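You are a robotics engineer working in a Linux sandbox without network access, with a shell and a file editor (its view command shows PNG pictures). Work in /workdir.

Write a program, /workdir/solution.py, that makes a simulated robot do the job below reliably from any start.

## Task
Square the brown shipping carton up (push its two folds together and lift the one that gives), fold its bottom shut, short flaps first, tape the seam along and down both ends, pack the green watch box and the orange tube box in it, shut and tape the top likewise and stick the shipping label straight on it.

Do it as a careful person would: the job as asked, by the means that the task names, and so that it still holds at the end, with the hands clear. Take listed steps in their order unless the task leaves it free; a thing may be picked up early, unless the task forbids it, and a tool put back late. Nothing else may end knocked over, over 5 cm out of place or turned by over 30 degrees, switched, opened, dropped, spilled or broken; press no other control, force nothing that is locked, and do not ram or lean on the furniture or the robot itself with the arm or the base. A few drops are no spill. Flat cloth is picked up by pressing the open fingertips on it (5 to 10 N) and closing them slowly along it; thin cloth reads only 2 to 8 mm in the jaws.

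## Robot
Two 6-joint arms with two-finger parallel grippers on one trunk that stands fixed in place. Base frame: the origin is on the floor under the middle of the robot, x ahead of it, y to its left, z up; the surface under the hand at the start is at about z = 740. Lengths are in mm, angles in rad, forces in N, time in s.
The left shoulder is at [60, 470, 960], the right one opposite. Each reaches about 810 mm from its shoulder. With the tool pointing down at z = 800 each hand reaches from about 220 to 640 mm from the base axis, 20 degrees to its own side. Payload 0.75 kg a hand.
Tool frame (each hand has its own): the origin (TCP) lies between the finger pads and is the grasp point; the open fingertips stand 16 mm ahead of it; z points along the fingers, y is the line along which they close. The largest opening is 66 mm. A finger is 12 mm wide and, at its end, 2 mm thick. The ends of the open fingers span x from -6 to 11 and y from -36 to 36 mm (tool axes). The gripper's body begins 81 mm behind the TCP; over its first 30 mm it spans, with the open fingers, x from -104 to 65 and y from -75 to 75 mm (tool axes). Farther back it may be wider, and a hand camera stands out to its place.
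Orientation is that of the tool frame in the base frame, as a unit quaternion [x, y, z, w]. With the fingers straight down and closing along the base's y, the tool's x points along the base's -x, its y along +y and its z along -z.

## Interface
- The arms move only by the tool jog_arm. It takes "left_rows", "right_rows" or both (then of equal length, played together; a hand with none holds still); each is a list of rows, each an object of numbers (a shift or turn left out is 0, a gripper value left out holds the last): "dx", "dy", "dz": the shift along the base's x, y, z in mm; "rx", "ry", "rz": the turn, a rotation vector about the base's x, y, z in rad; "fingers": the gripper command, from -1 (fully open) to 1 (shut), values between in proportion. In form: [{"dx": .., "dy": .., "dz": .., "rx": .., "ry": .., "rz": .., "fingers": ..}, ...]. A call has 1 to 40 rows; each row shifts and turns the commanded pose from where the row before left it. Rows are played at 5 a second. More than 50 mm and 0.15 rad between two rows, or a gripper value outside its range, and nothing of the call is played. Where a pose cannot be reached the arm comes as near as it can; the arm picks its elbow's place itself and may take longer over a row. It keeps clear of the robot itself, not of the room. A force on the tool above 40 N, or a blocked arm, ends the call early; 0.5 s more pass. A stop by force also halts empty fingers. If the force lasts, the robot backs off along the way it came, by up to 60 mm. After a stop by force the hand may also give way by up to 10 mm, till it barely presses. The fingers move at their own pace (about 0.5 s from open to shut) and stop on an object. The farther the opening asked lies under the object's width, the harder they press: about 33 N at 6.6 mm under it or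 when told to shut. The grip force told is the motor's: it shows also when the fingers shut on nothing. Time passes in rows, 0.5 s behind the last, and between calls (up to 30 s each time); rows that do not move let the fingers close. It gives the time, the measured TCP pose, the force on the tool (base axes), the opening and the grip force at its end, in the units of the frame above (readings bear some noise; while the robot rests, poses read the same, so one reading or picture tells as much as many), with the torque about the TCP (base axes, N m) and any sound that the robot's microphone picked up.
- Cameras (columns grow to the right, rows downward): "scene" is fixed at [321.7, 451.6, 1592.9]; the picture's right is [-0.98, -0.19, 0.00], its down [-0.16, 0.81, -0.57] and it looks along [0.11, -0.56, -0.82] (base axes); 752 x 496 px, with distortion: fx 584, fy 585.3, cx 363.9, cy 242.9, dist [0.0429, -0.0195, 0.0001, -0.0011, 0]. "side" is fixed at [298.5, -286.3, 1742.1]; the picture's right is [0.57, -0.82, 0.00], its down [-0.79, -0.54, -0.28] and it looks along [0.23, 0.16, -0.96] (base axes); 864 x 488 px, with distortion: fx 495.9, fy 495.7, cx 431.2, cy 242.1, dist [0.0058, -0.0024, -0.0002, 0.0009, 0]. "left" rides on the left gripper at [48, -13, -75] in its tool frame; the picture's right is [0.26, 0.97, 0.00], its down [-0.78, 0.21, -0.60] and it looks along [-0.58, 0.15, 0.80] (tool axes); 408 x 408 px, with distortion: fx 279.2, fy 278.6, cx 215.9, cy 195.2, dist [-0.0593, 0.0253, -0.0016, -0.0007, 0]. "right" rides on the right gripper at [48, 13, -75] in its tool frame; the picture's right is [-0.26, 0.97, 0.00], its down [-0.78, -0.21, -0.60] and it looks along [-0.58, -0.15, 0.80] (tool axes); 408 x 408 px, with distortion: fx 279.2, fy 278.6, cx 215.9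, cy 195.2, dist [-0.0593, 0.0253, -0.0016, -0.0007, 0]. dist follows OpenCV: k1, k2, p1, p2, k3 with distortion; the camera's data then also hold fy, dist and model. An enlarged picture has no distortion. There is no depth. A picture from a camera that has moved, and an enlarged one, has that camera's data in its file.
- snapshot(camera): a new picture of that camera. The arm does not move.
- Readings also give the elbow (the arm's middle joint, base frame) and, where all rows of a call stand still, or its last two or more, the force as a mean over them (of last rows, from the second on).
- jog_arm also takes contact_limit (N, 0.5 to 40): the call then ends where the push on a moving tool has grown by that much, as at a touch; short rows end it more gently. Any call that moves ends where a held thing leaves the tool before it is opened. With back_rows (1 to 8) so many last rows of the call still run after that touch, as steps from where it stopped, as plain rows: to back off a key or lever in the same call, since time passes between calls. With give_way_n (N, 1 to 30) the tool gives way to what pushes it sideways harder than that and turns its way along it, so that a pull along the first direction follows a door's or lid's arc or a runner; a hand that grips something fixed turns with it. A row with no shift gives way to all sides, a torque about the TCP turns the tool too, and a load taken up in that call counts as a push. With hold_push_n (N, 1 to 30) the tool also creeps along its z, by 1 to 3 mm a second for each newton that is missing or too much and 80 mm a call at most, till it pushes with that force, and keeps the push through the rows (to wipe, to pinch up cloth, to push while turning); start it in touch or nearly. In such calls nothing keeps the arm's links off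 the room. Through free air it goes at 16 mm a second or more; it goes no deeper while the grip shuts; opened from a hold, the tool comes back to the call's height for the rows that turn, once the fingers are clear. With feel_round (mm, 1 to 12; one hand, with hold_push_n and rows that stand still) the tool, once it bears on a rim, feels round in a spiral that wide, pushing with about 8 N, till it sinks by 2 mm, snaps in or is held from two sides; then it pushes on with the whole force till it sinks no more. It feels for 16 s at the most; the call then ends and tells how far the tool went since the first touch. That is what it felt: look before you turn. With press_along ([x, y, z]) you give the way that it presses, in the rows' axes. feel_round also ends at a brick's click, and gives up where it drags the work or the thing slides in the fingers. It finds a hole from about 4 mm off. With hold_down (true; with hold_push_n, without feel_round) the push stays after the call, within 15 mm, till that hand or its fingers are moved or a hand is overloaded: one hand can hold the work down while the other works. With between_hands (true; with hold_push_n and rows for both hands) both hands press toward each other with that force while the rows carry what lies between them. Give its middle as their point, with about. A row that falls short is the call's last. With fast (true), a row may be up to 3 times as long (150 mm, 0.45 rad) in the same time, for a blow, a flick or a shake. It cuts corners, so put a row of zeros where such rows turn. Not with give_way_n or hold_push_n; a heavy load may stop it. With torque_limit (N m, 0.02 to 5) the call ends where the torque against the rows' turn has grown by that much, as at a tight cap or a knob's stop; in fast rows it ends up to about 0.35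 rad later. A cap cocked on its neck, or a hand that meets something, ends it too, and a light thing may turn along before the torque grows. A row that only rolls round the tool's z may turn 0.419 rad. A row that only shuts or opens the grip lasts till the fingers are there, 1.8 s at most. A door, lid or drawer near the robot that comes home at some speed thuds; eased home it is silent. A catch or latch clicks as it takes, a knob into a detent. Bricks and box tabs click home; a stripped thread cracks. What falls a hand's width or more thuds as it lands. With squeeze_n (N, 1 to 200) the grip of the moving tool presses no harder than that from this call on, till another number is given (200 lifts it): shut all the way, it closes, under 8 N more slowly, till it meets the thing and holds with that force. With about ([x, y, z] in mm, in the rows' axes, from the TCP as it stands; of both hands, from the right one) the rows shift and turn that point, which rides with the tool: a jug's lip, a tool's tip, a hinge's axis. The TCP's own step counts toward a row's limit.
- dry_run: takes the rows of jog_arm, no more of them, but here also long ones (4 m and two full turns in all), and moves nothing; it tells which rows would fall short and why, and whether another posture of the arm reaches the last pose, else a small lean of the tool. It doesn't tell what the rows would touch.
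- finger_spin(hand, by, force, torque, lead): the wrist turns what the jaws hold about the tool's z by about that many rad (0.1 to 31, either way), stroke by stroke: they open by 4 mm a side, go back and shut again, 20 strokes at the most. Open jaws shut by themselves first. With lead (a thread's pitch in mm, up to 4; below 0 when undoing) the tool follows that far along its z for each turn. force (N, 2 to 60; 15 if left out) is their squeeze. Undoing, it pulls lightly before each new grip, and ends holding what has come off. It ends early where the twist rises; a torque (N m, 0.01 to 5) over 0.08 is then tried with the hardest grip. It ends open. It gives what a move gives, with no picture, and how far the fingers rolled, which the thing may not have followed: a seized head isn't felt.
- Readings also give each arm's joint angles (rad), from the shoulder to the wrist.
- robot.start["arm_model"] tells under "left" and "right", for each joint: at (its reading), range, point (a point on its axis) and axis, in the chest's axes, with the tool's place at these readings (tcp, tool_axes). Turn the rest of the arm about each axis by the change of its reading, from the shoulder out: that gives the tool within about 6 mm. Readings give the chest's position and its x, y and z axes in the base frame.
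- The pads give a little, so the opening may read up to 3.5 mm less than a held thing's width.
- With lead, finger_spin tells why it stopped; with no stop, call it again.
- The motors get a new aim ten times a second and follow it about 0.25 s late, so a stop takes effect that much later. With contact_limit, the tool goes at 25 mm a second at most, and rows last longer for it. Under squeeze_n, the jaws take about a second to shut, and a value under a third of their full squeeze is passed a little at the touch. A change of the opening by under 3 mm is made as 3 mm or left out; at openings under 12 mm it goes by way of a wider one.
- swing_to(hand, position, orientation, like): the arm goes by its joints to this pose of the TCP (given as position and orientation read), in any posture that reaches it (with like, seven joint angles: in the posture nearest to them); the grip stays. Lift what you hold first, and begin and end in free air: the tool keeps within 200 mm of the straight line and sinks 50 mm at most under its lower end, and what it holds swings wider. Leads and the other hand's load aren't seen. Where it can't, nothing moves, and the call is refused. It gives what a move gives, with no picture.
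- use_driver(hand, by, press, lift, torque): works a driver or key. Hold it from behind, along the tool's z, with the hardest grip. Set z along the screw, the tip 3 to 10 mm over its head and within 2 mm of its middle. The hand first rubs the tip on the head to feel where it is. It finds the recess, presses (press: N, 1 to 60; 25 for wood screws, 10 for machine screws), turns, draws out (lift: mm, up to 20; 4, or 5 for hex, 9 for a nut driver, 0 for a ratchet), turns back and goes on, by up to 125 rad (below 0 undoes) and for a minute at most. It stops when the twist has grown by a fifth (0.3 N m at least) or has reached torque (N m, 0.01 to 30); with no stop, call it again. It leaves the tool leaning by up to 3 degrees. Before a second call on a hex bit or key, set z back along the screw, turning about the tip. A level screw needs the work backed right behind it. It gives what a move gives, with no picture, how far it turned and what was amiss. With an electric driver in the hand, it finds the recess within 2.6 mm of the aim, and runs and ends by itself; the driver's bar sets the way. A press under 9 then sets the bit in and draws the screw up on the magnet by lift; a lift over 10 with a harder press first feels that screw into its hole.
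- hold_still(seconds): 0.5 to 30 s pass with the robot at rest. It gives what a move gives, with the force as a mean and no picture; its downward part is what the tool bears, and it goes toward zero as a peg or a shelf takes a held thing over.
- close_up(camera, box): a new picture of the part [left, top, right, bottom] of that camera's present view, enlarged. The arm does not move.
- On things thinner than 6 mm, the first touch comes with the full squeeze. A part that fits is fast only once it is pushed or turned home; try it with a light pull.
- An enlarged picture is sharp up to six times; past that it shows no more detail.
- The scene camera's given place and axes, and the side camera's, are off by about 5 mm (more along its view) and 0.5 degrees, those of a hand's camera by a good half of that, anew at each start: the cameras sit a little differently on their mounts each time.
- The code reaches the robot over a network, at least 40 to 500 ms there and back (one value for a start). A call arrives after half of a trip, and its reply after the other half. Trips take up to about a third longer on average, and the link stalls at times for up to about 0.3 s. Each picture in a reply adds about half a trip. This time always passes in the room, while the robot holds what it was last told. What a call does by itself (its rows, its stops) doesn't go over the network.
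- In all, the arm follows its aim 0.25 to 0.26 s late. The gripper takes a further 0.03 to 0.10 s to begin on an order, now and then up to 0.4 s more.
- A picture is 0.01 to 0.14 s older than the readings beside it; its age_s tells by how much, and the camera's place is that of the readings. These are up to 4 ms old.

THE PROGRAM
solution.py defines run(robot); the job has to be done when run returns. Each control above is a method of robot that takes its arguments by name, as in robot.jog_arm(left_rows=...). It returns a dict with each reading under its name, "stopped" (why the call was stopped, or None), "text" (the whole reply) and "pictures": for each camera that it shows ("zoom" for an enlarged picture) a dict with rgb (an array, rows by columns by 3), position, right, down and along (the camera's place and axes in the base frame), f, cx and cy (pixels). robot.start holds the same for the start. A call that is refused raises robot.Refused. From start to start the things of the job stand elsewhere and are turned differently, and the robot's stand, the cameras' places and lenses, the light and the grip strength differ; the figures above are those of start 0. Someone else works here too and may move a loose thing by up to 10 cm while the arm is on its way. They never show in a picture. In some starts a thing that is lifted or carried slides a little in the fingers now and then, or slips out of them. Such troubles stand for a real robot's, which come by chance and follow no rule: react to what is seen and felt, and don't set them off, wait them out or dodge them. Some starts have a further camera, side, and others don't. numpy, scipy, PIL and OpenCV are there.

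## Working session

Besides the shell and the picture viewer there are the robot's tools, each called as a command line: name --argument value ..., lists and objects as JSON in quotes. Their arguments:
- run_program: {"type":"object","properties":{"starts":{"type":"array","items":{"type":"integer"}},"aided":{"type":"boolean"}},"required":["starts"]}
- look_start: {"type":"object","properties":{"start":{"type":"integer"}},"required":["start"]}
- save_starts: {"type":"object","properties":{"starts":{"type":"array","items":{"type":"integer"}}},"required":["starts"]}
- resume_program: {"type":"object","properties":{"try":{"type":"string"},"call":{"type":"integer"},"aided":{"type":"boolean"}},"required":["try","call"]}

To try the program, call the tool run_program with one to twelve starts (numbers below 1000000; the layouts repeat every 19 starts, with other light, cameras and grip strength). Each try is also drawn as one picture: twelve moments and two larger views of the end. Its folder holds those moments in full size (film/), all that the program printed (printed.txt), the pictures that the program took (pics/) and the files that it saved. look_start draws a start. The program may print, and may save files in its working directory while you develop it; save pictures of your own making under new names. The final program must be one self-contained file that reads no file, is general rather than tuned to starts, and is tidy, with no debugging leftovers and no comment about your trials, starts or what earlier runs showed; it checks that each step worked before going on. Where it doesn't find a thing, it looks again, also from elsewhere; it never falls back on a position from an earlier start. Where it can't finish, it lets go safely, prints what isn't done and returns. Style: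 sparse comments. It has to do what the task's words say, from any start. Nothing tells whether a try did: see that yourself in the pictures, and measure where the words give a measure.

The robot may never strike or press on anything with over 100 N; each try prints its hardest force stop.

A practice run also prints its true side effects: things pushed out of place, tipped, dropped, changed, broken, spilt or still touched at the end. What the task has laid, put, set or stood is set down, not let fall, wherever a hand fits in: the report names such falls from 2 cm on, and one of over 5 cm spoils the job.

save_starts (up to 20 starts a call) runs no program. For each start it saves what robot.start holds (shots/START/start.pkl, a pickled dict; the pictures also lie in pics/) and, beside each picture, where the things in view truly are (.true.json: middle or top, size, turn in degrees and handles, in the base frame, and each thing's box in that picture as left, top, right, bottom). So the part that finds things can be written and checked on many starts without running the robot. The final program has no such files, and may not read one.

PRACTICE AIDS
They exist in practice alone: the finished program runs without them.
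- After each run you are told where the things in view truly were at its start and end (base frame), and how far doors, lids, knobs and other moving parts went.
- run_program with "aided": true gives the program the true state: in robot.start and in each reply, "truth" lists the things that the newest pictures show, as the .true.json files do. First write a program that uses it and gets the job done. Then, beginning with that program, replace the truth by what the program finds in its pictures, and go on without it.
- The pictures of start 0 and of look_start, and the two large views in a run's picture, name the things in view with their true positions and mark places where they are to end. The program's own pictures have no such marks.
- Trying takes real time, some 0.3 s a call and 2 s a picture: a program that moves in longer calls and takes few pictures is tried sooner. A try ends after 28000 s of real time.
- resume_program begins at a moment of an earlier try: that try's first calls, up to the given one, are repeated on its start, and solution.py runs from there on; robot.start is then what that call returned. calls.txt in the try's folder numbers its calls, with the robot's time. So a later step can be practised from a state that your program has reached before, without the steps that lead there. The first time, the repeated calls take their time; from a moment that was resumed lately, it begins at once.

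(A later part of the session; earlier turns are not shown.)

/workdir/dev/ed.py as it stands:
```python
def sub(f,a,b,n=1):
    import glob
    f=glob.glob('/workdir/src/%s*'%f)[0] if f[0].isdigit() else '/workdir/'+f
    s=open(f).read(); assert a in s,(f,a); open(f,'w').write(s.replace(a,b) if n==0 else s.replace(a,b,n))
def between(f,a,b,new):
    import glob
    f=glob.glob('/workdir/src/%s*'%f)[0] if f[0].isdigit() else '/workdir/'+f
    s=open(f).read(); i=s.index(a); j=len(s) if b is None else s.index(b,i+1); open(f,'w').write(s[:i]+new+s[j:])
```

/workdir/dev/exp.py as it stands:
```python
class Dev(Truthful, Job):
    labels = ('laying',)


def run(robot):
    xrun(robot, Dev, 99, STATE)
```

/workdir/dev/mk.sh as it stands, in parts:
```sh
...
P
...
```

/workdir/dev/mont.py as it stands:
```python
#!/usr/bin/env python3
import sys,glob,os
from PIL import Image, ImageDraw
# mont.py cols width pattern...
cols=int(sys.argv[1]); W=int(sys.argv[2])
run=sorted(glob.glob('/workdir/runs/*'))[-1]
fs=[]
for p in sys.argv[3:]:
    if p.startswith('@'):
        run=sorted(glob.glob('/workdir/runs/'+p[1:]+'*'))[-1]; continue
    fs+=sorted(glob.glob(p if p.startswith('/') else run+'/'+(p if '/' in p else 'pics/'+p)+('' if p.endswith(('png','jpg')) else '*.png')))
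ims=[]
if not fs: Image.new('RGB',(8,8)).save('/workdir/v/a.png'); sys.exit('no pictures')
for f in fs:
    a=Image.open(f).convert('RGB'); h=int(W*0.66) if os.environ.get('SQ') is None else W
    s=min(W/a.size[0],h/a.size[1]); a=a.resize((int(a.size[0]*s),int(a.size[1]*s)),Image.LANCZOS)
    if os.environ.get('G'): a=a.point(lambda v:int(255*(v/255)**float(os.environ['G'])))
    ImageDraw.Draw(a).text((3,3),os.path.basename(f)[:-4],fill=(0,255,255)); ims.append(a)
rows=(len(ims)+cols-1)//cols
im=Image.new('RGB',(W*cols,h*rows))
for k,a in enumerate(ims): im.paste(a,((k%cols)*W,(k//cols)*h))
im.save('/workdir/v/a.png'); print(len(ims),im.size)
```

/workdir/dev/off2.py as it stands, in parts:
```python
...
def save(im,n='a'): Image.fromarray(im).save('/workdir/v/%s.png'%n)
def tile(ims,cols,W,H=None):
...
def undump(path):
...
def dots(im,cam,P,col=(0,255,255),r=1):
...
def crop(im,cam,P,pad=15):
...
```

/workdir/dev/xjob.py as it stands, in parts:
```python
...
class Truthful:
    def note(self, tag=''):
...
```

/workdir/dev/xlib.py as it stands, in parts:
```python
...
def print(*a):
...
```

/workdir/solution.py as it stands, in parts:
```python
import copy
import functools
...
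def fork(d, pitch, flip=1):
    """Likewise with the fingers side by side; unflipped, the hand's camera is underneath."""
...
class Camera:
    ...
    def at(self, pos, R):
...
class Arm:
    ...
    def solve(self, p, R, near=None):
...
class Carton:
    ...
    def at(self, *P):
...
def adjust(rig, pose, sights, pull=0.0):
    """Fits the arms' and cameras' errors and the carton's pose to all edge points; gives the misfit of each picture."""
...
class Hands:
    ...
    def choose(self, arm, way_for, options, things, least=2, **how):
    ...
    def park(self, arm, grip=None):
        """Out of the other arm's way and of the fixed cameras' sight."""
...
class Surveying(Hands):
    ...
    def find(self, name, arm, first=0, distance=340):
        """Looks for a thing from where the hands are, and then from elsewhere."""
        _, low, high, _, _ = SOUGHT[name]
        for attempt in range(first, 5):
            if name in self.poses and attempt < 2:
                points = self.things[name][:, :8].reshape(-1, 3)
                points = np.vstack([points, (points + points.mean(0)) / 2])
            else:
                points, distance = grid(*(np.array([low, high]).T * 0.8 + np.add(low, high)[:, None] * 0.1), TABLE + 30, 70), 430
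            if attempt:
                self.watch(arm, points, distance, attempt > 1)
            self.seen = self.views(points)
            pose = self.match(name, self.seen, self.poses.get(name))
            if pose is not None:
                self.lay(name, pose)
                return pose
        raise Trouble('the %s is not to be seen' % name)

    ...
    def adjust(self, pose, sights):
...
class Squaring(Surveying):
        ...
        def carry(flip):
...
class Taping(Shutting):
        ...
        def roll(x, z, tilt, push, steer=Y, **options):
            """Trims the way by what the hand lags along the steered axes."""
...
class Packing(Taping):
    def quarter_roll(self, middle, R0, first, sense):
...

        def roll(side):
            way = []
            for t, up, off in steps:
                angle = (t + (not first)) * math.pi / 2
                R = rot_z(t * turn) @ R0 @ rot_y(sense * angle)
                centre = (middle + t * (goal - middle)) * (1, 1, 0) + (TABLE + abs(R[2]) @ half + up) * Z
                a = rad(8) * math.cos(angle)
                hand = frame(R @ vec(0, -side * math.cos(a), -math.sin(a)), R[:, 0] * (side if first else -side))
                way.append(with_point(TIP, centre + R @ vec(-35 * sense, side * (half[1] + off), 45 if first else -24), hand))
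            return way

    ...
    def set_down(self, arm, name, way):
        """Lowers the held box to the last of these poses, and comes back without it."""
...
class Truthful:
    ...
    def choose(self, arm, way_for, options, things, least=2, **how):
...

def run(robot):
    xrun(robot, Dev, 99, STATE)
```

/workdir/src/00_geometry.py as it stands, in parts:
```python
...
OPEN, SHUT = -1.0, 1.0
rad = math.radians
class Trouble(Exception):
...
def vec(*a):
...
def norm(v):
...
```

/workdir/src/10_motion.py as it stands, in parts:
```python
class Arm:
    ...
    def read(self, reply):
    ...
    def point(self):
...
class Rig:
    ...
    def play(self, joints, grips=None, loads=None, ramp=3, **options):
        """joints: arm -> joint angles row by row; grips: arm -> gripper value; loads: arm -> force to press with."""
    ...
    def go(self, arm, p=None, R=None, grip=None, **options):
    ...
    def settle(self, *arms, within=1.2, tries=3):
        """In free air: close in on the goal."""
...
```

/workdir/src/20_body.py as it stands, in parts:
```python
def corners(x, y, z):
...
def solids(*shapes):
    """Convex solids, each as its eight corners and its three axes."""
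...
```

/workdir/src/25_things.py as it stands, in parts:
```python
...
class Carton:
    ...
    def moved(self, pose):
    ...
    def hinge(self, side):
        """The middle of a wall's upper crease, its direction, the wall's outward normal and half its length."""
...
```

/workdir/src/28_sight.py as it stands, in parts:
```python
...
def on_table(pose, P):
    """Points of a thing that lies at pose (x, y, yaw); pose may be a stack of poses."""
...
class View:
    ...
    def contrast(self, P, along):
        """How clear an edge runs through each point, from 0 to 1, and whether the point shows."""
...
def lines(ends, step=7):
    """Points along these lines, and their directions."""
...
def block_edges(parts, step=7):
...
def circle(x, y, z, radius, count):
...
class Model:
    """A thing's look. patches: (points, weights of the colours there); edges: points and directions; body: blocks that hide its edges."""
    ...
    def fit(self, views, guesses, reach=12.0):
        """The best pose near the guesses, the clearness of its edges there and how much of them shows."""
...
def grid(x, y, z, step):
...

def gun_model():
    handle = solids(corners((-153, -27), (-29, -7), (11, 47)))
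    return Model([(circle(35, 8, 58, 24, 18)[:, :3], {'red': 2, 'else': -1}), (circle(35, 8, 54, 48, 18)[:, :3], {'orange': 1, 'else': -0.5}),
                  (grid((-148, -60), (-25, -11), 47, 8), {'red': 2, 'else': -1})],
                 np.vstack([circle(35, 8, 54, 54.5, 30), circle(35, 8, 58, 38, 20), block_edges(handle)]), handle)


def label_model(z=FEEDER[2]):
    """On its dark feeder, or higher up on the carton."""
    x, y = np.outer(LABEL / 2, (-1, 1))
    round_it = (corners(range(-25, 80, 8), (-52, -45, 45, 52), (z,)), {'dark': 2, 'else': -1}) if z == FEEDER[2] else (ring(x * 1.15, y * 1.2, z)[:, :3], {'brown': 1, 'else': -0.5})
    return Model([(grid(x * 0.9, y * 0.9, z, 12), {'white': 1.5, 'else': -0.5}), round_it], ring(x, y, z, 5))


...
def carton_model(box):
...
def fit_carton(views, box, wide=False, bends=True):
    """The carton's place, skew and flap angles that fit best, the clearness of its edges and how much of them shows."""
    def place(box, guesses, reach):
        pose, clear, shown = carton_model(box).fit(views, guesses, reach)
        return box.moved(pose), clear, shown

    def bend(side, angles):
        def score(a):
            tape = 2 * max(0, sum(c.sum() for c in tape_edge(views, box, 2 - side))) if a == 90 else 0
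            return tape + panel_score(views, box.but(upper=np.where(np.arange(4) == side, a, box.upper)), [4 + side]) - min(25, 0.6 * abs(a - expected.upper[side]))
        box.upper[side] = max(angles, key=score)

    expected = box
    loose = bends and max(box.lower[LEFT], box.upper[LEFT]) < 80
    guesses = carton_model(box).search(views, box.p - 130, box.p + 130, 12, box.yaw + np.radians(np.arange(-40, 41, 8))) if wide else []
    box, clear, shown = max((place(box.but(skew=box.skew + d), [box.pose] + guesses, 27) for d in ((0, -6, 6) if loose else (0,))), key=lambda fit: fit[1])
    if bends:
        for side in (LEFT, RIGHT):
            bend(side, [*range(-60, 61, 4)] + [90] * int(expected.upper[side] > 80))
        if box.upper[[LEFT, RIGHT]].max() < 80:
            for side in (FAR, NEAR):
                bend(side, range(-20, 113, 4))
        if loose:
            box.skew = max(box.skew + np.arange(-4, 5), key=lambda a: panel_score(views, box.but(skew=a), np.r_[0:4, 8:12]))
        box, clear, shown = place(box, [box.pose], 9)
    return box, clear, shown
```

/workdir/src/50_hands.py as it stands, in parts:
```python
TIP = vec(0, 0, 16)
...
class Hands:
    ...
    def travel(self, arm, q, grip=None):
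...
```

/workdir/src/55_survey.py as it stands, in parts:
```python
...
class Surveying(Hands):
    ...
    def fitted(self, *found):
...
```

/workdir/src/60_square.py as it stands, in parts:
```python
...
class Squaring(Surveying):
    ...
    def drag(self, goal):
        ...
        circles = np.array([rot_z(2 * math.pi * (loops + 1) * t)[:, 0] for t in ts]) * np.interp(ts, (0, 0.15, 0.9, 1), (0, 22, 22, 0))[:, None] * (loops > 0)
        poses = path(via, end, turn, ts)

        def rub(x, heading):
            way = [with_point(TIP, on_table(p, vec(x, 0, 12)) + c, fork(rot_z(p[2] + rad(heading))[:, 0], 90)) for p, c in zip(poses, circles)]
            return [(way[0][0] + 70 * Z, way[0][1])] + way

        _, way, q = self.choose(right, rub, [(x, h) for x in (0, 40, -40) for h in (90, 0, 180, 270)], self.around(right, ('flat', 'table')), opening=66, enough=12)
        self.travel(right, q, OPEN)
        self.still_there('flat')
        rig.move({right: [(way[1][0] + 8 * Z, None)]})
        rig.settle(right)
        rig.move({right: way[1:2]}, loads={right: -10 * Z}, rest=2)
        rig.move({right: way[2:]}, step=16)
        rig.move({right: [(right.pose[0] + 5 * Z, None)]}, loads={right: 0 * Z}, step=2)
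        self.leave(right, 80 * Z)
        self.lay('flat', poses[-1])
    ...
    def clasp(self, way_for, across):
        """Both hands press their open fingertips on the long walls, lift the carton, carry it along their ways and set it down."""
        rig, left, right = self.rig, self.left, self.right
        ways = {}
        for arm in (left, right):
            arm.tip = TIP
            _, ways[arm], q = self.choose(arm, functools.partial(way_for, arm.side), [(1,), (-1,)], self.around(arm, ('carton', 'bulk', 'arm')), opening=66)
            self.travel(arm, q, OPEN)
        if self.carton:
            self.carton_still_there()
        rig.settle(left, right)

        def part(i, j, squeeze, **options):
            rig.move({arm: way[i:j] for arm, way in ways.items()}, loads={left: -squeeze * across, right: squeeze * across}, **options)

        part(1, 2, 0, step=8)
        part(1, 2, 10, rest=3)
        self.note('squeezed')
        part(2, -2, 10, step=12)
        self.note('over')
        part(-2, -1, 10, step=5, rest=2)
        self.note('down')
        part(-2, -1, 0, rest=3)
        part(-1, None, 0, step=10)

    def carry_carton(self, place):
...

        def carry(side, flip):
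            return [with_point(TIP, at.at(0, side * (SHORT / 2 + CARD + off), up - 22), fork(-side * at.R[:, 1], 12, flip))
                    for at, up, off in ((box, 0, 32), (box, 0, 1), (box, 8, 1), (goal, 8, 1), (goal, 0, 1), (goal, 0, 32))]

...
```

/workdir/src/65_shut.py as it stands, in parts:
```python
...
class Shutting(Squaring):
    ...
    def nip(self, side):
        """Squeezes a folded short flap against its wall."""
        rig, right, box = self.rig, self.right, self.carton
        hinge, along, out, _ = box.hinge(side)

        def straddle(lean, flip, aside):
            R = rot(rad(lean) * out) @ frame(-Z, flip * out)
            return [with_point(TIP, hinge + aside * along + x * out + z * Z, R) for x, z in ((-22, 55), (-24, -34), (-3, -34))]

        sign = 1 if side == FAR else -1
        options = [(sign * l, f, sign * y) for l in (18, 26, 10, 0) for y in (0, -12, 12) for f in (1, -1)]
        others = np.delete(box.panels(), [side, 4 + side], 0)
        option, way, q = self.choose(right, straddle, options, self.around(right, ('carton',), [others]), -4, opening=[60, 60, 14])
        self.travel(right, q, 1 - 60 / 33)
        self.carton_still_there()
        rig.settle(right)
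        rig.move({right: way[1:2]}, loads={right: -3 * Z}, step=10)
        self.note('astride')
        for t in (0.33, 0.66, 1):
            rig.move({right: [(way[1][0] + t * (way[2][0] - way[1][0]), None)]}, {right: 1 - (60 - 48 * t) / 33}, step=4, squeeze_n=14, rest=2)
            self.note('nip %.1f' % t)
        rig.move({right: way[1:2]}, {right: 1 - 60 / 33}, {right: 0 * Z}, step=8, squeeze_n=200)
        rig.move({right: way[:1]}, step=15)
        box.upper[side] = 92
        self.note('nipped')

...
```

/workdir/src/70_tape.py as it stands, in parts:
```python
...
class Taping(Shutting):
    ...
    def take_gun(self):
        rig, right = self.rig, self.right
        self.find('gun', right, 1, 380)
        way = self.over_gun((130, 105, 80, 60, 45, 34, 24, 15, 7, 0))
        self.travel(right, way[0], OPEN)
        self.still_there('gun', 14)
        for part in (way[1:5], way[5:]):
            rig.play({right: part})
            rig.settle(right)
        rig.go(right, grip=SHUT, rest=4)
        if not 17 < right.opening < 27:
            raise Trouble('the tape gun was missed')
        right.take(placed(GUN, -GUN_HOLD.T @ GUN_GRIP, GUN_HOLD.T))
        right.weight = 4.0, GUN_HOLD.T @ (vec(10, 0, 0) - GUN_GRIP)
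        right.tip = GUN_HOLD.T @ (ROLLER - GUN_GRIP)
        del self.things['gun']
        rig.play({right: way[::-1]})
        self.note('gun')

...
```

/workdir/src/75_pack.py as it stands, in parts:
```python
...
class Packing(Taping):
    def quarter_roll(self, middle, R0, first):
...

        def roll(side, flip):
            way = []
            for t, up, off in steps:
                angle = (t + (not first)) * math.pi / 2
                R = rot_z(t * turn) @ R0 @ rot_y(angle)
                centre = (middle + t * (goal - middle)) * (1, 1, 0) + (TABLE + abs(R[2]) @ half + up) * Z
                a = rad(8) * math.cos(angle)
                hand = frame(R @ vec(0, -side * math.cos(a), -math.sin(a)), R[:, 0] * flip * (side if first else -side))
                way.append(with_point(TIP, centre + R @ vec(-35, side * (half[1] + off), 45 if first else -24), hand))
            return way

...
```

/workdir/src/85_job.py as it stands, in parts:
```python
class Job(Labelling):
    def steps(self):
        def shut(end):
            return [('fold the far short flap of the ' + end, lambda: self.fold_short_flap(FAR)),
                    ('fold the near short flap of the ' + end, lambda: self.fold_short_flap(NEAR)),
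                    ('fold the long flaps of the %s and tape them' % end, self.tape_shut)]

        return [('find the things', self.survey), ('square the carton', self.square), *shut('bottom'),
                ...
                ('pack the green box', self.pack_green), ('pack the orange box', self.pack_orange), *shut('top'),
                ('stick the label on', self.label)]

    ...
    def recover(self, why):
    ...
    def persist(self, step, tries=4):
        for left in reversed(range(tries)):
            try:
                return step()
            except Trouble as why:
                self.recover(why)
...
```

```bash
cd /workdir && python3 - <<'E'
exec(open('/workdir/dev/ed.py').read())
between('55',"        box, clear, shown = fit_carton(self.seen, self.carton, bends=False)","            raise Trouble('the carton has been moved')",'''        pose, clear, shown = carton_model(self.carton).fit(self.seen, [self.carton.pose], 5)
        self.fitted(self.carton.moved(pose), clear, shown, None)
        if shown > 0.4 and clear < 0.21:
''')
E
grep -B1 -A1 "VISION FAIL" runs/057*/log.txt | cut -c10-190 | grep -v "^$\|VISION"; grep -B8 "does not lie flat" runs/057_start10/log.txt | cut -c1-170;  grep -B3 "force" runs/057_start10/log.txt | cut -c1-170
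```

```text
start10/log.txt-  fit  views 3 clear 0.37 shown 3.0 err [0 1 0] 1 skew 1 [-29   1   0  -2]
start10/log.txt-seen       t=392 R [-25  -8 266] [ 1  0 -2] op 66.0 [386 -93 922] yaw -0 tilt 0 skew 3 [121  -1   0 -42] [0 1 0 0]
start16/log.txt-  fit  views 3 clear 0.39 shown 2.9 err [0 0 0] -0 skew 0 [-49   1   0  -2]
start16/log.txt-seen       t=342 R [  96 -129  273] [ 1  1 -2] op 66.0 [370 -95 922] yaw 7 tilt 0 skew 3 [125  -1   0 -50] [0 1 0 0]
start8/log.txt-  fit  views 3 clear 0.38 shown 2.9 err [2 0 0] -1 skew -1 [-44  -3   0   2]
start8/log.txt-seen       t=556 R [  71 -177  222] [ 1  1 -1] op 65.5 [ 372 -129  922] yaw -3 tilt 0 skew 3 [128  -1   0 -26] [1 1 0 1]
  fit? views 3 clear 0.45 shown 1.8 err [-1  0  0] 1 skew 0 [-1  1 -2 -2]
astride    t=435 R [-79   9   2] [-4 -1 34] op 60.5 [383 -73 920] yaw 0 tilt 0 skew 3 [ 93  -1  91 -42] [  0  16   0 -13]
nip 0.3    t=436 R [-86   8   3] [-1  2 32] op 44.5 [384 -71 919] yaw 0 tilt 1 skew 2 [ 93  -1  92 -42] [  0  16   0 -14]
nip 0.7    t=438 R [-95   9   2] [ 0  3 31] op 28.6 [385 -71 919] yaw 0 tilt 1 skew 2 [ 93  -1  93 -42] [  0  16   0 -13]
nip 1.0    t=439 R [-102   10    2] [-2  2 31] op 13.9 [385 -71 919] yaw 0 tilt 1 skew 1 [ 93  -1  98 -42] [  0  16   0 -13]
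nipped     t=442 R [-74   6  49] [ 0 -1 -2] op 59.8 [375 -87 922] yaw 2 tilt 0 skew 3 [ 92  -1  69 -42] [0 4 0 0]
  fit  views 3 clear 0.49 shown 2.9 err [0 1 0] -0 skew 0 [ 0  1 -1 -2]
seen       t=444 R [-112  -73  211] [ 1  0 -2] op 65.6 [375 -87 922] yaw 2 tilt 0 skew 3 [ 92  -1  69 -42] [0 4 0 0]
TROUBLE a short flap does not lie flat
  match gun     [ 440 -414]    3 views 4 clear 0.50 shown 3.6 like 0.51 err [2 2] 0
  match gun     [ 439 -411]   -2 views 4 clear 0.32 shown 2.0 like 0.51 err [1 6] -5
  match gun     [ 439 -411]   -2 views 4 clear 0.32 shown 2.0 like 0.51 err [1 6] -5
  NOTE stopped in row 1 (right hand): the force on the tool passed its limit at 49 N (the readings are from after the stop); the commanded pose is now the measured one
```

```bash
cd /workdir && python3 - <<'E'
exec(open('/workdir/dev/ed.py').read())
sub('28',"range(-20, 113, 4)","range(-20, 141, 4)")
sub('65',"((-22, 55), (-24, -34), (-3, -34))","((-20, 55), (-22, -34), (-3, -34))")
sub('65',"opening=[60, 60, 14]","opening=[65, 65, 14]")
sub('65',"self.travel(right, q, 1 - 60 / 33)","self.travel(right, q, OPEN)")
sub('65',"{right: 1 - (60 - 48 * t) / 33}","{right: 1 - (65 - 53 * t) / 33}")
sub('65',"{right: 1 - 60 / 33}","{right: OPEN}")
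sub('65','''        self.note('astride')
''','''        self.note('astride')
        if right.point[2] > box.p[2] - 20:
            raise Trouble('a finger landed on the wall')
''')
sub('65',"        hinge, along, out, _ = box.hinge(side)\n","        hinge, along, out, _ = box.hinge(side)\n        right.tip = TIP\n")
E
for s in 10 1; do grep -B5 -A3 "force on" runs/057_start$s/log.txt | cut -c1-130; done; python3 - <<'E'
import glob,re,collections
for d in sorted(glob.glob('/workdir/runs/057*')):
    print(d.split('start')[1],' '.join('%s,%s,%s(%s)'%(*m[2].split(),m[3],m[1]) for m in re.finditer(r'match gun .*shown (\S+) .*err \[(.*?)\] (\S+)',open(d+'/log.txt').read()))[:230])
E
```

```text
  fit  views 3 clear 0.47 shown 2.5 err [-1  0  0] -0 skew -1 [ 0  2 -6  0]
seen       t=540 L [ -7 -13   3] [-1  2  9] R [ -37 -221  169] [ 0 -1 -2] op 65.6 [374 -95 922] yaw 3 tilt 0 skew 2 [92 88 94 90] 
  match gun     [ 440 -414]    3 views 4 clear 0.50 shown 3.6 like 0.51 err [2 2] 0
  match gun     [ 439 -411]   -2 views 4 clear 0.32 shown 2.0 like 0.51 err [1 6] -5
  match gun     [ 439 -411]   -2 views 4 clear 0.32 shown 2.0 like 0.51 err [1 6] -5
  NOTE stopped in row 1 (right hand): the force on the tool passed its limit at 49 N (the readings are from after the stop); the c
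gun        t=562 L [ -8 -13   5] [-1  1  4] op 21.8 [374 -96 922] yaw 3 tilt 0 skew 2 [92 86 90 89] [0 4 0 2]
      roller [ 181 -369   42] off in gun [ 2  4 -3] turn [-0.   0.1  1.3] T [-0.1  0.2  0. ]
ready      t=572 L [ -7 -13   3] [ 0 -5 13] R [143  -1 -65] [ 8  4 -3] op 21.8 [374 -94 922] yaw 3 tilt 0 skew 2 [92 88 90 90] [0 
palm       t=645 L [ -6 -18   2] [-3  5 10] R [ 19 -21   4] [-2 -1 11] op 0.0 [ 382 -109  922] yaw 2 tilt 0 skew 2 [91 90 90 90] [
  fit  views 3 clear 0.36 shown 2.2 err [-1  0  0] -1 skew 0 [1 0 6 0]
seen       t=650 L [ -6 -18   2] [-2  2 10] R [  7 -88 201] [ 1  0 -1] op 66.0 [ 382 -110  922] yaw 2 tilt 0 skew 2 [91 90 90 90] 
  match gun     [ 380 -508]    1 views 4 clear 0.54 shown 3.3 like 0.98 err [-1  6] 1
  match gun     [ 380 -507]    1 views 4 clear 0.53 shown 2.0 like 0.97 err [-1  6] 0
  NOTE stopped in row 1 (right hand): the force on the tool passed its limit at 45 N (the readings are from after the stop); the c
TROUBLE the tape gun was missed
trouble    t=670 L [ -6 -18   2] [-1  1  5] op 65.6 [ 382 -110  922] yaw 2 tilt 0 skew 2 [91 90 90 90] [0 0 0 3]
  fit  views 3 clear 0.33 shown 3.0 err [0 0 0] -1 skew 0 [1 0 6 0]
1 -1,3,-0(3.0) -1,3,-0(3.1) 0,5,-2(1.9) -1,4,-1(3.3) -2,6,-1(2.1) -1,6,1(3.3) -1,6,0(2.0) -2,5,0(3.3) -2,6,0(2.1) -2,4,-1(3.2) -2,5,-2(1.9)
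10 0,3,1(2.8) 2,2,0(2.9) 2,2,0(3.6) 1,6,-5(2.0) 1,6,-5(2.0)
11 3,2,0(2.2) 3,3,1(2.9) 3,4,-1(1.7) 2,2,1(2.9) 1,6,-5(1.8) 2,3,0(2.9) 1,6,-6(1.8) 2,4,-0(2.9) 2,4,-1(1.7) 2,4,-1(2.9) 3,3,1(1.6)
15 1,3,-0(2.4) 1,4,-1(2.7) -1,5,-1(1.5) 2,5,-1(3.2) 3,7,-6(2.1) 3,7,-6(2.1)
16 -2,2,-0(2.0) -3,3,0(3.3) -3,4,-2(1.9) -3,4,-2(1.9) -1,4,0(3.2) -3,8,-7(1.9) -1,4,-0(3.2) -2,4,-2(1.8)
2 3,5,-1(2.4) 3,3,1(3.1) 3,4,1(2.2) 4,2,0(3.1) 2,3,-1(2.2) 4,2,1(3.3) 2,6,-6(2.5) 4,2,1(3.2) 4,2,-2(2.4)
3 2,2,1(2.3) 2,4,-1(2.3) 3,3,1(3.0) 2,4,-0(2.2)
5 4,4,-1(2.6) 4,4,-1(3.2) 5,7,-5(2.0) 5,8,-6(2.0)
6 0,1,-0(1.0) 2,2,1(1.5) 2,2,1(0.9) 3,1,0(1.7) 0,1,0(0.9) -199,214,-21(0.1) 1,5,2(2.0) 1,5,-3(1.6)
7 5,3,0(2.6) 4,3,1(3.3) 4,2,0(2.0) 4,3,1(3.3) 4,3,1(2.0) 4,3,0(3.3) 4,3,-0(2.0)
8 0,3,0(3.0) -3,4,-1(3.0) -2,6,-6(2.3) -2,6,-6(2.3)
9 5,2,1(2.2) 4,3,0(2.7) 3,8,-6(2.0)
```

```bash
cd /workdir && cat > /tmp/g1.py <<'E'
exec(open('/workdir/dev/off2.py').read())
D=[]
for f in sorted(glob.glob('/workdir/runs/057*/d*_gun.pkl'))[::2]:
    d=undump(f); t=d['TR'].get('red tape gun')
    if t and abs(t['centre'][2]-769)<3: D.append((d['views'],vec(*t['centre'][:2],rad(t['yaw']))))
def sc(E):
    a=b=0
    for V,p in D:
        P=on_table(p,E[:,:3]); A=on_table(p,E[:,:3]+E[:,3:])-P
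        for v in V:
            c,f=v.contrast(P,A); a+=(c*f).sum(); b+=f.sum()
    return a/b
for c in ([35,8,54,54.5],[35,8,58,38]):
    c=vec(*c); s0=sc(circle(*c,24))
    for step in (2,1,.5):
        for _ in range(2):
            for k in range(4): c=max((c+np.eye(4)[k]*step*j for j in (-1,0,1)),key=lambda c:sc(circle(*c,24)))
    print(c,round(s0,2),round(sc(circle(*c,24)),2))
for z in (47,40,29,11): print(z,' '.join('%d:%.0f'%(y,100*sc(lines([((-145,y,z),(-60,y,z))],12))) for y in range(-34,1,2)))
V,p=next((V,p) for V,p in D if len(V)==4 and norm(V[3].cam.pos-on_table(p,0*Z))<300); ims=[]
for v in V[::3]:
    im=v.cam.rgb.copy(); dots(im,v.cam,on_table(p,gun_model().edges[:,:3]),r=0.7); ims.append(crop(im,v.cam,on_table(p,gun_model().edges[:,:3]),30))
save(tile(ims,2,520,420))
E
python3 /tmp/g1.py
```

```text
[37.   9.5 53.  54. ] 0.68 0.75
[37.   9.5 53.5 37. ] 0.62 0.83
47 -34:28 -32:38 -30:49 -28:62 -26:76 -24:76 -22:64 -20:43 -18:33 -16:29 -14:41 -12:57 -10:72 -8:77 -6:74 -4:60 -2:50 0:41
40 -34:49 -32:70 -30:84 -28:85 -26:71 -24:45 -22:29 -20:25 -18:35 -16:57 -14:68 -12:69 -10:70 -8:68 -6:62 -4:47 -2:30 0:24
29 -34:60 -32:57 -30:48 -28:42 -26:47 -24:49 -22:54 -20:64 -18:61 -16:55 -14:46 -12:38 -10:38 -8:38 -6:39 -4:47 -2:53 0:50
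11 -34:45 -32:48 -30:49 -28:51 -26:50 -24:49 -22:45 -20:40 -18:37 -16:37 -14:48 -12:64 -10:75 -8:74 -6:69 -4:50 -2:42 0:35
```

View /workdir/v/a.png

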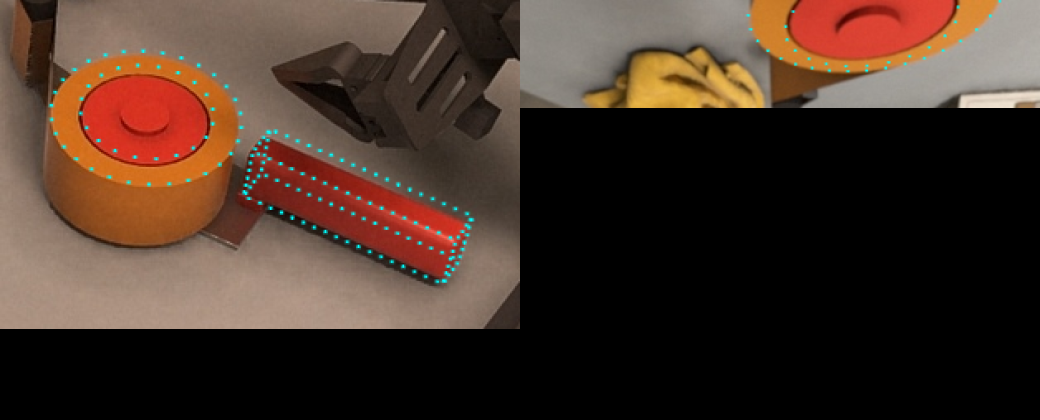

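```bash
cd /workdir && python3 - <<'E'
exec(open('/workdir/dev/ed.py').read())
between('28',"def gun_model():","def label_model(",'''def gun_model():
    handle, hub = solids(corners((-153, -27), (-27.5, -8), (13, 44))), (37, 9.5, 53.5)
    return Model([(circle(*hub, 24, 18)[:, :3], {'red': 2, 'else': -1}), (circle(*hub, 47, 18)[:, :3], {'orange': 1, 'else': -0.5}),
                  (grid((-148, -60), (-23, -12), 44, 8), {'red': 2, 'else': -1})],
                 np.vstack([circle(*hub, 54, 30), circle(*hub, 37, 20), block_edges(handle)]), handle)


''')
sub('70','''        for part in (way[1:5], way[5:]):
            rig.play({right: part})
            rig.settle(right)
        rig.go(right, grip=SHUT, rest=4)
''','''        for part in (way[1:5], way[5:8]):
            rig.play({right: part})
            rig.settle(right)
        rig.play({right: way[8:]})
        if rig.go(right, grip=SHUT, rest=4):
            rig.go(right, grip=SHUT, rest=4)
''')
E
OMP_NUM_THREADS=1 python3 /tmp/b1.py gun 057; dev/mk.sh; dev/simall "0 1 7 8 11 15"; for s in 0 1 7 8 11 15; do echo $s $(grep -E "GAVE|TROUBLE|== end|Error" /tmp/sim_$s.log | head -3); done; grep -h "choose.*roll" /tmp/sim_8.log
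```

```text
out 80 good 73 err 2.6 1.0 clear [0.46, 0.56, 0.61] like [0.43, 0.91, 0.98]
   start5/d038 True 4mm 7deg clear 0.53 shown 1.7 like 0.98
   start5/d039 True 4mm 7deg clear 0.53 shown 1.7 like 0.98
   start6/d030 True 7mm 7deg clear 0.67 shown 0.8 like 1.00
   start6/d037 False 15mm 25deg clear 0.72 shown 0.3 like 1.00
   start6/d038 False 15mm 25deg clear 0.72 shown 0.3 like 1.00
   start8/d049 True 4mm 7deg clear 0.44 shown 2.3 like 1.00
   start8/d050 True 4mm 7deg clear 0.44 shown 2.3 like 1.00
0 == end t=827 calls 403 cpu 11
1 == end t=855 calls 412 cpu 13
7 == end t=819 calls 399 cpu 11
8 == end t=877 calls 421 cpu 18
11 == end t=809 calls 395 cpu 12
15 == end t=817 calls 400 cpu 11
  choose left roll room 19.8 (1,) [ 0.83  0.62  2.    2.36  1.04 -2.79]
  choose right roll room 20.0 (-1,) [0.06 0.52 2.28 1.51 1.44 0.34]
  choose left roll room 17.5 (1,) [ 0.75  0.73  1.9  -0.89 -1.23 -1.18]
  choose right roll room 17.6 (-1,) [ 0.07  0.59  2.31  1.63  1.56 -1.34]
```

```bash
cd /workdir && python3 - <<'E'
exec(open('/workdir/dev/ed.py').read())
sub('60',"_, ways[arm], q = self.choose(arm, functools.partial(way_for, arm.side), [(1,), (-1,)], self.around","_, ways[arm], q = self.choose(arm, way_for, [(arm.side,)], self.around")
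sub('60',"def carry(side, flip):","def carry(side):")
sub('60',"fork(-side * at.R[:, 1], 12, flip)","fork(-side * at.R[:, 1], 12)")
sub('75',"def roll(side, flip):","def roll(side):")
sub('75',"R[:, 0] * flip * (side","R[:, 0] * (side")
sub('55',"if name in self.poses and attempt < 2:","if name in self.things and attempt < 2:")
sub('85',"except Trouble as why:","except (Trouble, self.rig.robot.Refused) as why:")
open('/workdir/src/85_job.py','a').write('''
    def give_up(self):
        """Sets a carried box back where it was taken, and clears the hands."""
        if self.carried:
            arm, name, way = self.carried
            with contextlib.suppress(Exception):
                self.travel(arm, arm.solve(*way[0])[0])
                self.set_down(arm, name, way)
        for act in (self.free, self.park):
            for arm in (self.right, self.left):
                with contextlib.suppress(Exception):
                    act(arm)
''')
sub('00',"import copy","import contextlib\nimport copy")
open('/workdir/src/90_run.py','w').write('''

def run(robot):
    job = Job(robot)
    steps = job.steps()
    for i, (_, step) in enumerate(steps):
        try:
            job.persist(step)
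        except Exception as why:
            job.give_up()
            print('Stopped: %s. Not done: %s.' % (why, '; '.join(name for name, _ in steps[i:])))
            return
    print('The carton is packed, taped and labelled.')
''')
sub('85',"('stick the label on', self.label)]","('stick the label on', self.label), ('clear the hands', lambda: self.park(self.right))]")
open('/workdir/dev/final.py','w').write('''#!/usr/bin/env python3
# builds the clean solution.py (hooks removed)
import glob,re,ast
s=''.join(open(f).read() for f in sorted(glob.glob('/workdir/src/*.py')))
H='note|chosen|planned|matched|fitted|taped'
s=re.sub(r'^ *self\\.(%s)\\(.*\\n'%H,'',s,flags=re.M)
s=re.sub(r'\\n    def (%s)\\(self.*\\n        pass\\n'%H,'',s)
s=s.replace("\\n    def adjust(self, pose, sights):\\n        return adjust(self.rig, pose, sights)\\n",'').replace('self.adjust(pose','adjust(rig, pose')
s=s.replace('def recover(self, why)','def recover(self)').replace('self.recover(why)','self.recover()').replace('Refused) as why:\\n                self.rec','Refused):\\n                self.rec')
ast.parse(s); open('/workdir/solution.py','w').write(s); print(len(s.split('\\n')),'lines')
''')
E
chmod +x dev/final.py; dev/final.py; dev/mk.sh; python3 dev/sim.py 12 | tail -1
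```

```text
2308 lines
== end t=786 calls 393 cpu 10
```

run_program --starts '[50,51,52,55,56,38,39,41,43,45,46,48]' --aided true

```text
start 50: the program ran to its end; ended at 679 s after 407 calls; force stops 0; side effects: post watch is still touched; picture: runs/058_start50/film.png
truly, at the start (base frame, mm): brown shipping carton middle [495.0, -155.0, 742.0], turned -93.0 degrees; green watch box middle [389.0, 143.0, 770.0], turned -154.0 degrees; brown shipping carton inside top [448.0, -153.0, 818.0], turned -93.0 degrees; orange tube box middle [503.0, 274.0, 768.0], turned 94.0 degrees; shipping label middle [628.0, 120.0, 815.0], turned -103.0 degrees; brown shipping carton left bottom flap middle [409.0, -121.0, 748.0], turned to 0.0 degrees (shut 90.0, open 0.0); order board middle [433.0, 194.0, 744.0], turned -75.0 degrees; brown shipping carton front bottom flap middle [404.0, -151.0, 742.0], turned to 0.0 degrees (shut 90.0, open 0.0); brown shipping carton back bottom flap middle [397.0, -301.0, 751.0], turned to 0.0 degrees (shut 90.0, open 0.0); brown shipping carton left wall middle [496.0, -125.0, 748.0], turned to 2.0 degrees (shut 90.0, open 0.0); brown shipping carton right bottom flap middle [400.0, -331.0, 744.0], turned to -0.0 degrees (shut 90.0, open 0.0); brown shipping carton back wall middle [488.0, -305.0, 751.0], turned to 178.0 degrees (shut 90.0, open 0.0); brown shipping carton right wall middle [487.0, -335.0, 744.0], turned to 2.0 degrees (shut 90.0, open 0.0); brown shipping carton left top flap middle [584.0, -129.0, 748.0], turned to 0.0 degrees (shut 90.0, open 0.0); brown shipping carton front top flap middle [586.0, -159.0, 742.0], turned to 0.0 degrees (shut 90.0, open 0.0); label feeder middle [653.0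, 114.0, 777.0], turned -103.0 degrees
truly, at the end (base frame, mm): brown shipping carton middle [366.0, 20.0, 795.0], turned 0.0 degrees; green watch box middle [332.0, 252.0, 968.0], turned -154.0 degrees; brown shipping carton inside top [367.0, -56.0, 748.0], turned 0.0 degrees; orange tube box middle [503.0, 274.0, 768.0], turned 94.0 degrees; shipping label middle [628.0, 120.0, 815.0], turned -103.0 degrees; brown shipping carton front top flap middle [366.0, 41.0, 880.0], turned to -32.5 degrees (shut 90.0, open 0.0); brown shipping carton back top flap middle [367.0, -156.0, 879.0], turned to -36.1 degrees (shut 90.0, open 0.0); order board middle [433.0, 194.0, 744.0], turned -75.0 degrees; brown shipping carton left top flap middle [260.0, -57.0, 882.0], turned to 0.0 degrees (shut 90.0, open 0.0); brown shipping carton back wall middle [367.0, -133.0, 795.0], turned to 90.1 degrees (shut 90.0, open 0.0); brown shipping carton right top flap middle [473.0, -56.0, 882.0], turned to 0.0 degrees (shut 90.0, open 0.0); brown shipping carton left wall middle [260.0, -57.0, 795.0], turned to 89.9 degrees (shut 90.0, open 0.0); brown shipping carton front bottom flap middle [366.0, -18.0, 742.0], turned to 90.5 degrees (shut 90.0, open 0.0); brown shipping carton right wall middle [473.0, -56.0, 795.0], turned to 89.9 degrees (shut 90.0, open 0.0); brown shipping carton left bottom flap middle [298.0, -57.0, 748.0], turned to 93.0 degrees (shut 90.0, open 0.0); brown shipping carton back bottom flap middle [367.0, -95.0, 742.0], turned to 90.5 degrees (shut 90.0, open 0.0)
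truly, parts that move: brown shipping carton left bottom flap turns from 90 (shut) to 0 (open) degrees: 0 at the start, 0 to 167.3 on the way, 93 at the end; brown shipping carton front bottom flap turns from 90 (shut) to 0 (open) degrees: 0 at the start, -5.1 to 90.7 on the way, 90.5 at the end; brown shipping carton back bottom flap turns from 90 (shut) to 0 (open) degrees: 0 at the start, -83.7 to 90.7 on the way, 90.5 at the end; brown shipping carton left wall turns from 90 (shut) to 0 (open) degrees: 2 at the start, 2 to 135 on the way, 89.9 at the end; brown shipping carton right bottom flap turns from 90 (shut) to 0 (open) degrees: -0 at the start, -0 to 166.9 on the way, 93 at the end; brown shipping carton back wall turns from 90 (shut) to 0 (open) degrees: 178 at the start, 45 to 178 on the way, 90.1 at the end; brown shipping carton right wall turns from 90 (shut) to 0 (open) degrees: 2 at the start, 2 to 135 on the way, 89.9 at the end; brown shipping carton left top flap turns from 90 (shut) to 0 (open) degrees: 0 at the start, 0 to 0 on the way, 0 at the end

start 51: the program ran to its end; ended at 1551 s after 974 calls; force stops 0; side effects: none; picture: runs/058_start51/film.png
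truly, at the start (base frame, mm): brown shipping carton middle [442.0, -109.0, 742.0], turned -68.0 degrees; green watch box middle [314.0, 256.0, 770.0], turned -141.0 degrees; brown shipping carton inside top [398.0, -127.0, 818.0], turned -68.0 degrees; orange tube box middle [431.0, 96.0, 768.0], turned -7.0 degrees; shipping label middle [568.0, 120.0, 815.0], turned -80.0 degrees; brown shipping carton back bottom flap middle [412.0, -282.0, 751.0], turned to 0.0 degrees (shut 90.0, open 0.0); brown shipping carton back wall middle [497.0, -249.0, 751.0], turned to 178.0 degrees (shut 90.0, open 0.0); order board middle [370.0, 163.0, 744.0], turned -103.0 degrees; brown shipping carton front bottom flap middle [357.0, -143.0, 742.0], turned to 0.0 degrees (shut 90.0, open 0.0); brown shipping carton left bottom flap middle [349.0, -114.0, 748.0], turned to 0.0 degrees (shut 90.0, open 0.0); brown shipping carton left wall middle [431.0, -81.0, 748.0], turned to 2.0 degrees (shut 90.0, open 0.0); brown shipping carton back top flap middle [582.0, -215.0, 751.0], turned to 0.0 degrees (shut 90.0, open 0.0); brown shipping carton front top flap middle [527.0, -76.0, 742.0], turned to 0.0 degrees (shut 90.0, open 0.0); brown shipping carton left top flap middle [512.0, -49.0, 748.0], turned to 0.0 degrees (shut 90.0, open 0.0); label feeder middle [593.0, 124.0, 777.0], turned -80.0 degrees; red tape gun middle [452.0, -498.0, 769.0], turned 9.0 degrees
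truly, at the end (base frame, mm): brown shipping carton middle [360.0, -42.0, 795.0], turned 3.0 degrees; green watch box middle [368.0, -135.0, 764.0], turned 93.0 degrees; brown shipping carton inside top [364.0, -119.0, 748.0], turned 3.0 degrees; orange tube box middle [369.0, -124.0, 804.0], turned -87.0 degrees; shipping label middle [359.0, -84.0, 850.0], turned -88.0 degrees; brown shipping carton back top flap middle [369.0, -158.0, 848.0], turned to 90.2 degrees (shut 90.0, open 0.0); brown shipping carton back wall middle [371.0, -196.0, 795.0], turned to 91.0 degrees (shut 90.0, open 0.0); brown shipping carton left top flap middle [297.0, -123.0, 844.0], turned to 89.9 degrees (shut 90.0, open 0.0); brown shipping carton right top flap middle [434.0, -116.0, 844.0], turned to 89.9 degrees (shut 90.0, open 0.0); brown shipping carton left wall middle [259.0, -125.0, 795.0], turned to 89.0 degrees (shut 90.0, open 0.0); brown shipping carton front top flap middle [362.0, -81.0, 848.0], turned to 90.1 degrees (shut 90.0, open 0.0); order board middle [370.0, 163.0, 744.0], turned -103.0 degrees; red tape gun middle [488.0, -570.0, 769.0], turned 36.0 degrees; brown shipping carton back bottom flap middle [369.0, -158.0, 742.0], turned to 90.0 degrees (shut 90.0, open 0.0); brown shipping carton left bottom flap middle [297.0, -122.0, 745.0], turned to 89.7 degrees (shut 90.0, open 0.0); brown shipping carton right wall middle [472.0, -113.0, 795.0], turned to 89.0 degrees (shut 90.0, open 0.0)
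truly, parts that move: brown shipping carton back bottom flap turns from 90 (shut) to 0 (open) degrees: 0 at the start, -95 to 90.4 on the way, 90 at the end; brown shipping carton back wall turns from 90 (shut) to 0 (open) degrees: 178 at the start, 45 to 178 on the way, 91 at the end; brown shipping carton front bottom flap turns from 90 (shut) to 0 (open) degrees: 0 at the start, -4.8 to 90.4 on the way, 90 at the end; brown shipping carton left bottom flap turns from 90 (shut) to 0 (open) degrees: 0 at the start, 0 to 163.6 on the way, 89.7 at the end; brown shipping carton left wall turns from 90 (shut) to 0 (open) degrees: 2 at the start, 2 to 135 on the way, 89 at the end; brown shipping carton back top flap turns from 90 (shut) to 0 (open) degrees: 0 at the start, -71.6 to 90.3 on the way, 90.2 at the end; brown shipping carton front top flap turns from 90 (shut) to 0 (open) degrees: 0 at the start, -64.8 to 90.1 on the way, 90.1 at the end; brown shipping carton left top flap turns from 90 (shut) to 0 (open) degrees: 0 at the start, 0 to 162.5 on the way, 89.9 at the end

start 52: the program ran to its end; ended at 2286 s after 1458 calls; force stops 0; side effects: none; picture: runs/058_start52/film.png
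truly, at the start (base frame, mm): brown shipping carton middle [433.0, -174.0, 742.0], turned -57.0 degrees; green watch box middle [378.0, 88.0, 770.0], turned -172.0 degrees; brown shipping carton inside top [394.0, -200.0, 818.0], turned -57.0 degrees; orange tube box middle [463.0, 112.0, 768.0], turned -89.0 degrees; shipping label middle [626.0, 95.0, 815.0], turned -91.0 degrees; brown shipping carton back bottom flap middle [440.0, -349.0, 751.0], turned to 0.0 degrees (shut 90.0, open 0.0); brown shipping carton front bottom flap middle [357.0, -224.0, 742.0], turned to 0.0 degrees (shut 90.0, open 0.0); brown shipping carton back wall middle [516.0, -299.0, 751.0], turned to 178.0 degrees (shut 90.0, open 0.0); brown shipping carton left bottom flap middle [344.0, -197.0, 748.0], turned to 0.0 degrees (shut 90.0, open 0.0); brown shipping carton left wall middle [417.0, -149.0, 748.0], turned to 2.0 degrees (shut 90.0, open 0.0); brown shipping carton back top flap middle [592.0, -249.0, 751.0], turned to 0.0 degrees (shut 90.0, open 0.0); brown shipping carton front top flap middle [510.0, -124.0, 742.0], turned to 0.0 degrees (shut 90.0, open 0.0); brown shipping carton left top flap middle [490.0, -101.0, 748.0], turned to 0.0 degrees (shut 90.0, open 0.0); order board middle [408.0, 125.0, 744.0], turned -88.0 degrees; red tape gun middle [505.0, -546.0, 769.0], turned 9.0 degrees
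truly, at the end (base frame, mm): brown shipping carton middle [399.0, -24.0, 795.0], turned 2.0 degrees; green watch box middle [404.0, -112.0, 768.0], turned 106.0 degrees; brown shipping carton inside top [401.0, -101.0, 748.0], turned 2.0 degrees; orange tube box middle [405.0, -111.0, 808.0], turned -89.0 degrees; shipping label middle [626.0, 95.0, 815.0], turned -91.0 degrees; brown shipping carton back top flap middle [403.0, -139.0, 848.0], turned to 90.3 degrees (shut 90.0, open 0.0); brown shipping carton back wall middle [404.0, -178.0, 795.0], turned to 90.2 degrees (shut 90.0, open 0.0); brown shipping carton left top flap middle [333.0, -103.0, 844.0], turned to 90.0 degrees (shut 90.0, open 0.0); brown shipping carton right top flap middle [470.0, -99.0, 844.0], turned to 90.0 degrees (shut 90.0, open 0.0); red tape gun middle [528.0, -561.0, 769.0], turned -5.0 degrees; brown shipping carton front top flap middle [400.0, -62.0, 848.0], turned to 90.3 degrees (shut 90.0, open 0.0); brown shipping carton back bottom flap middle [403.0, -139.0, 742.0], turned to 90.0 degrees (shut 90.0, open 0.0); brown shipping carton left wall middle [295.0, -104.0, 795.0], turned to 89.8 degrees (shut 90.0, open 0.0); brown shipping carton right wall middle [508.0, -98.0, 795.0], turned to 89.8 degrees (shut 90.0, open 0.0); brown shipping carton left bottom flap middle [333.0, -103.0, 745.0], turned to 89.7 degrees (shut 90.0, open 0.0); order board middle [408.0, 125.0, 744.0], turned -88.0 degrees
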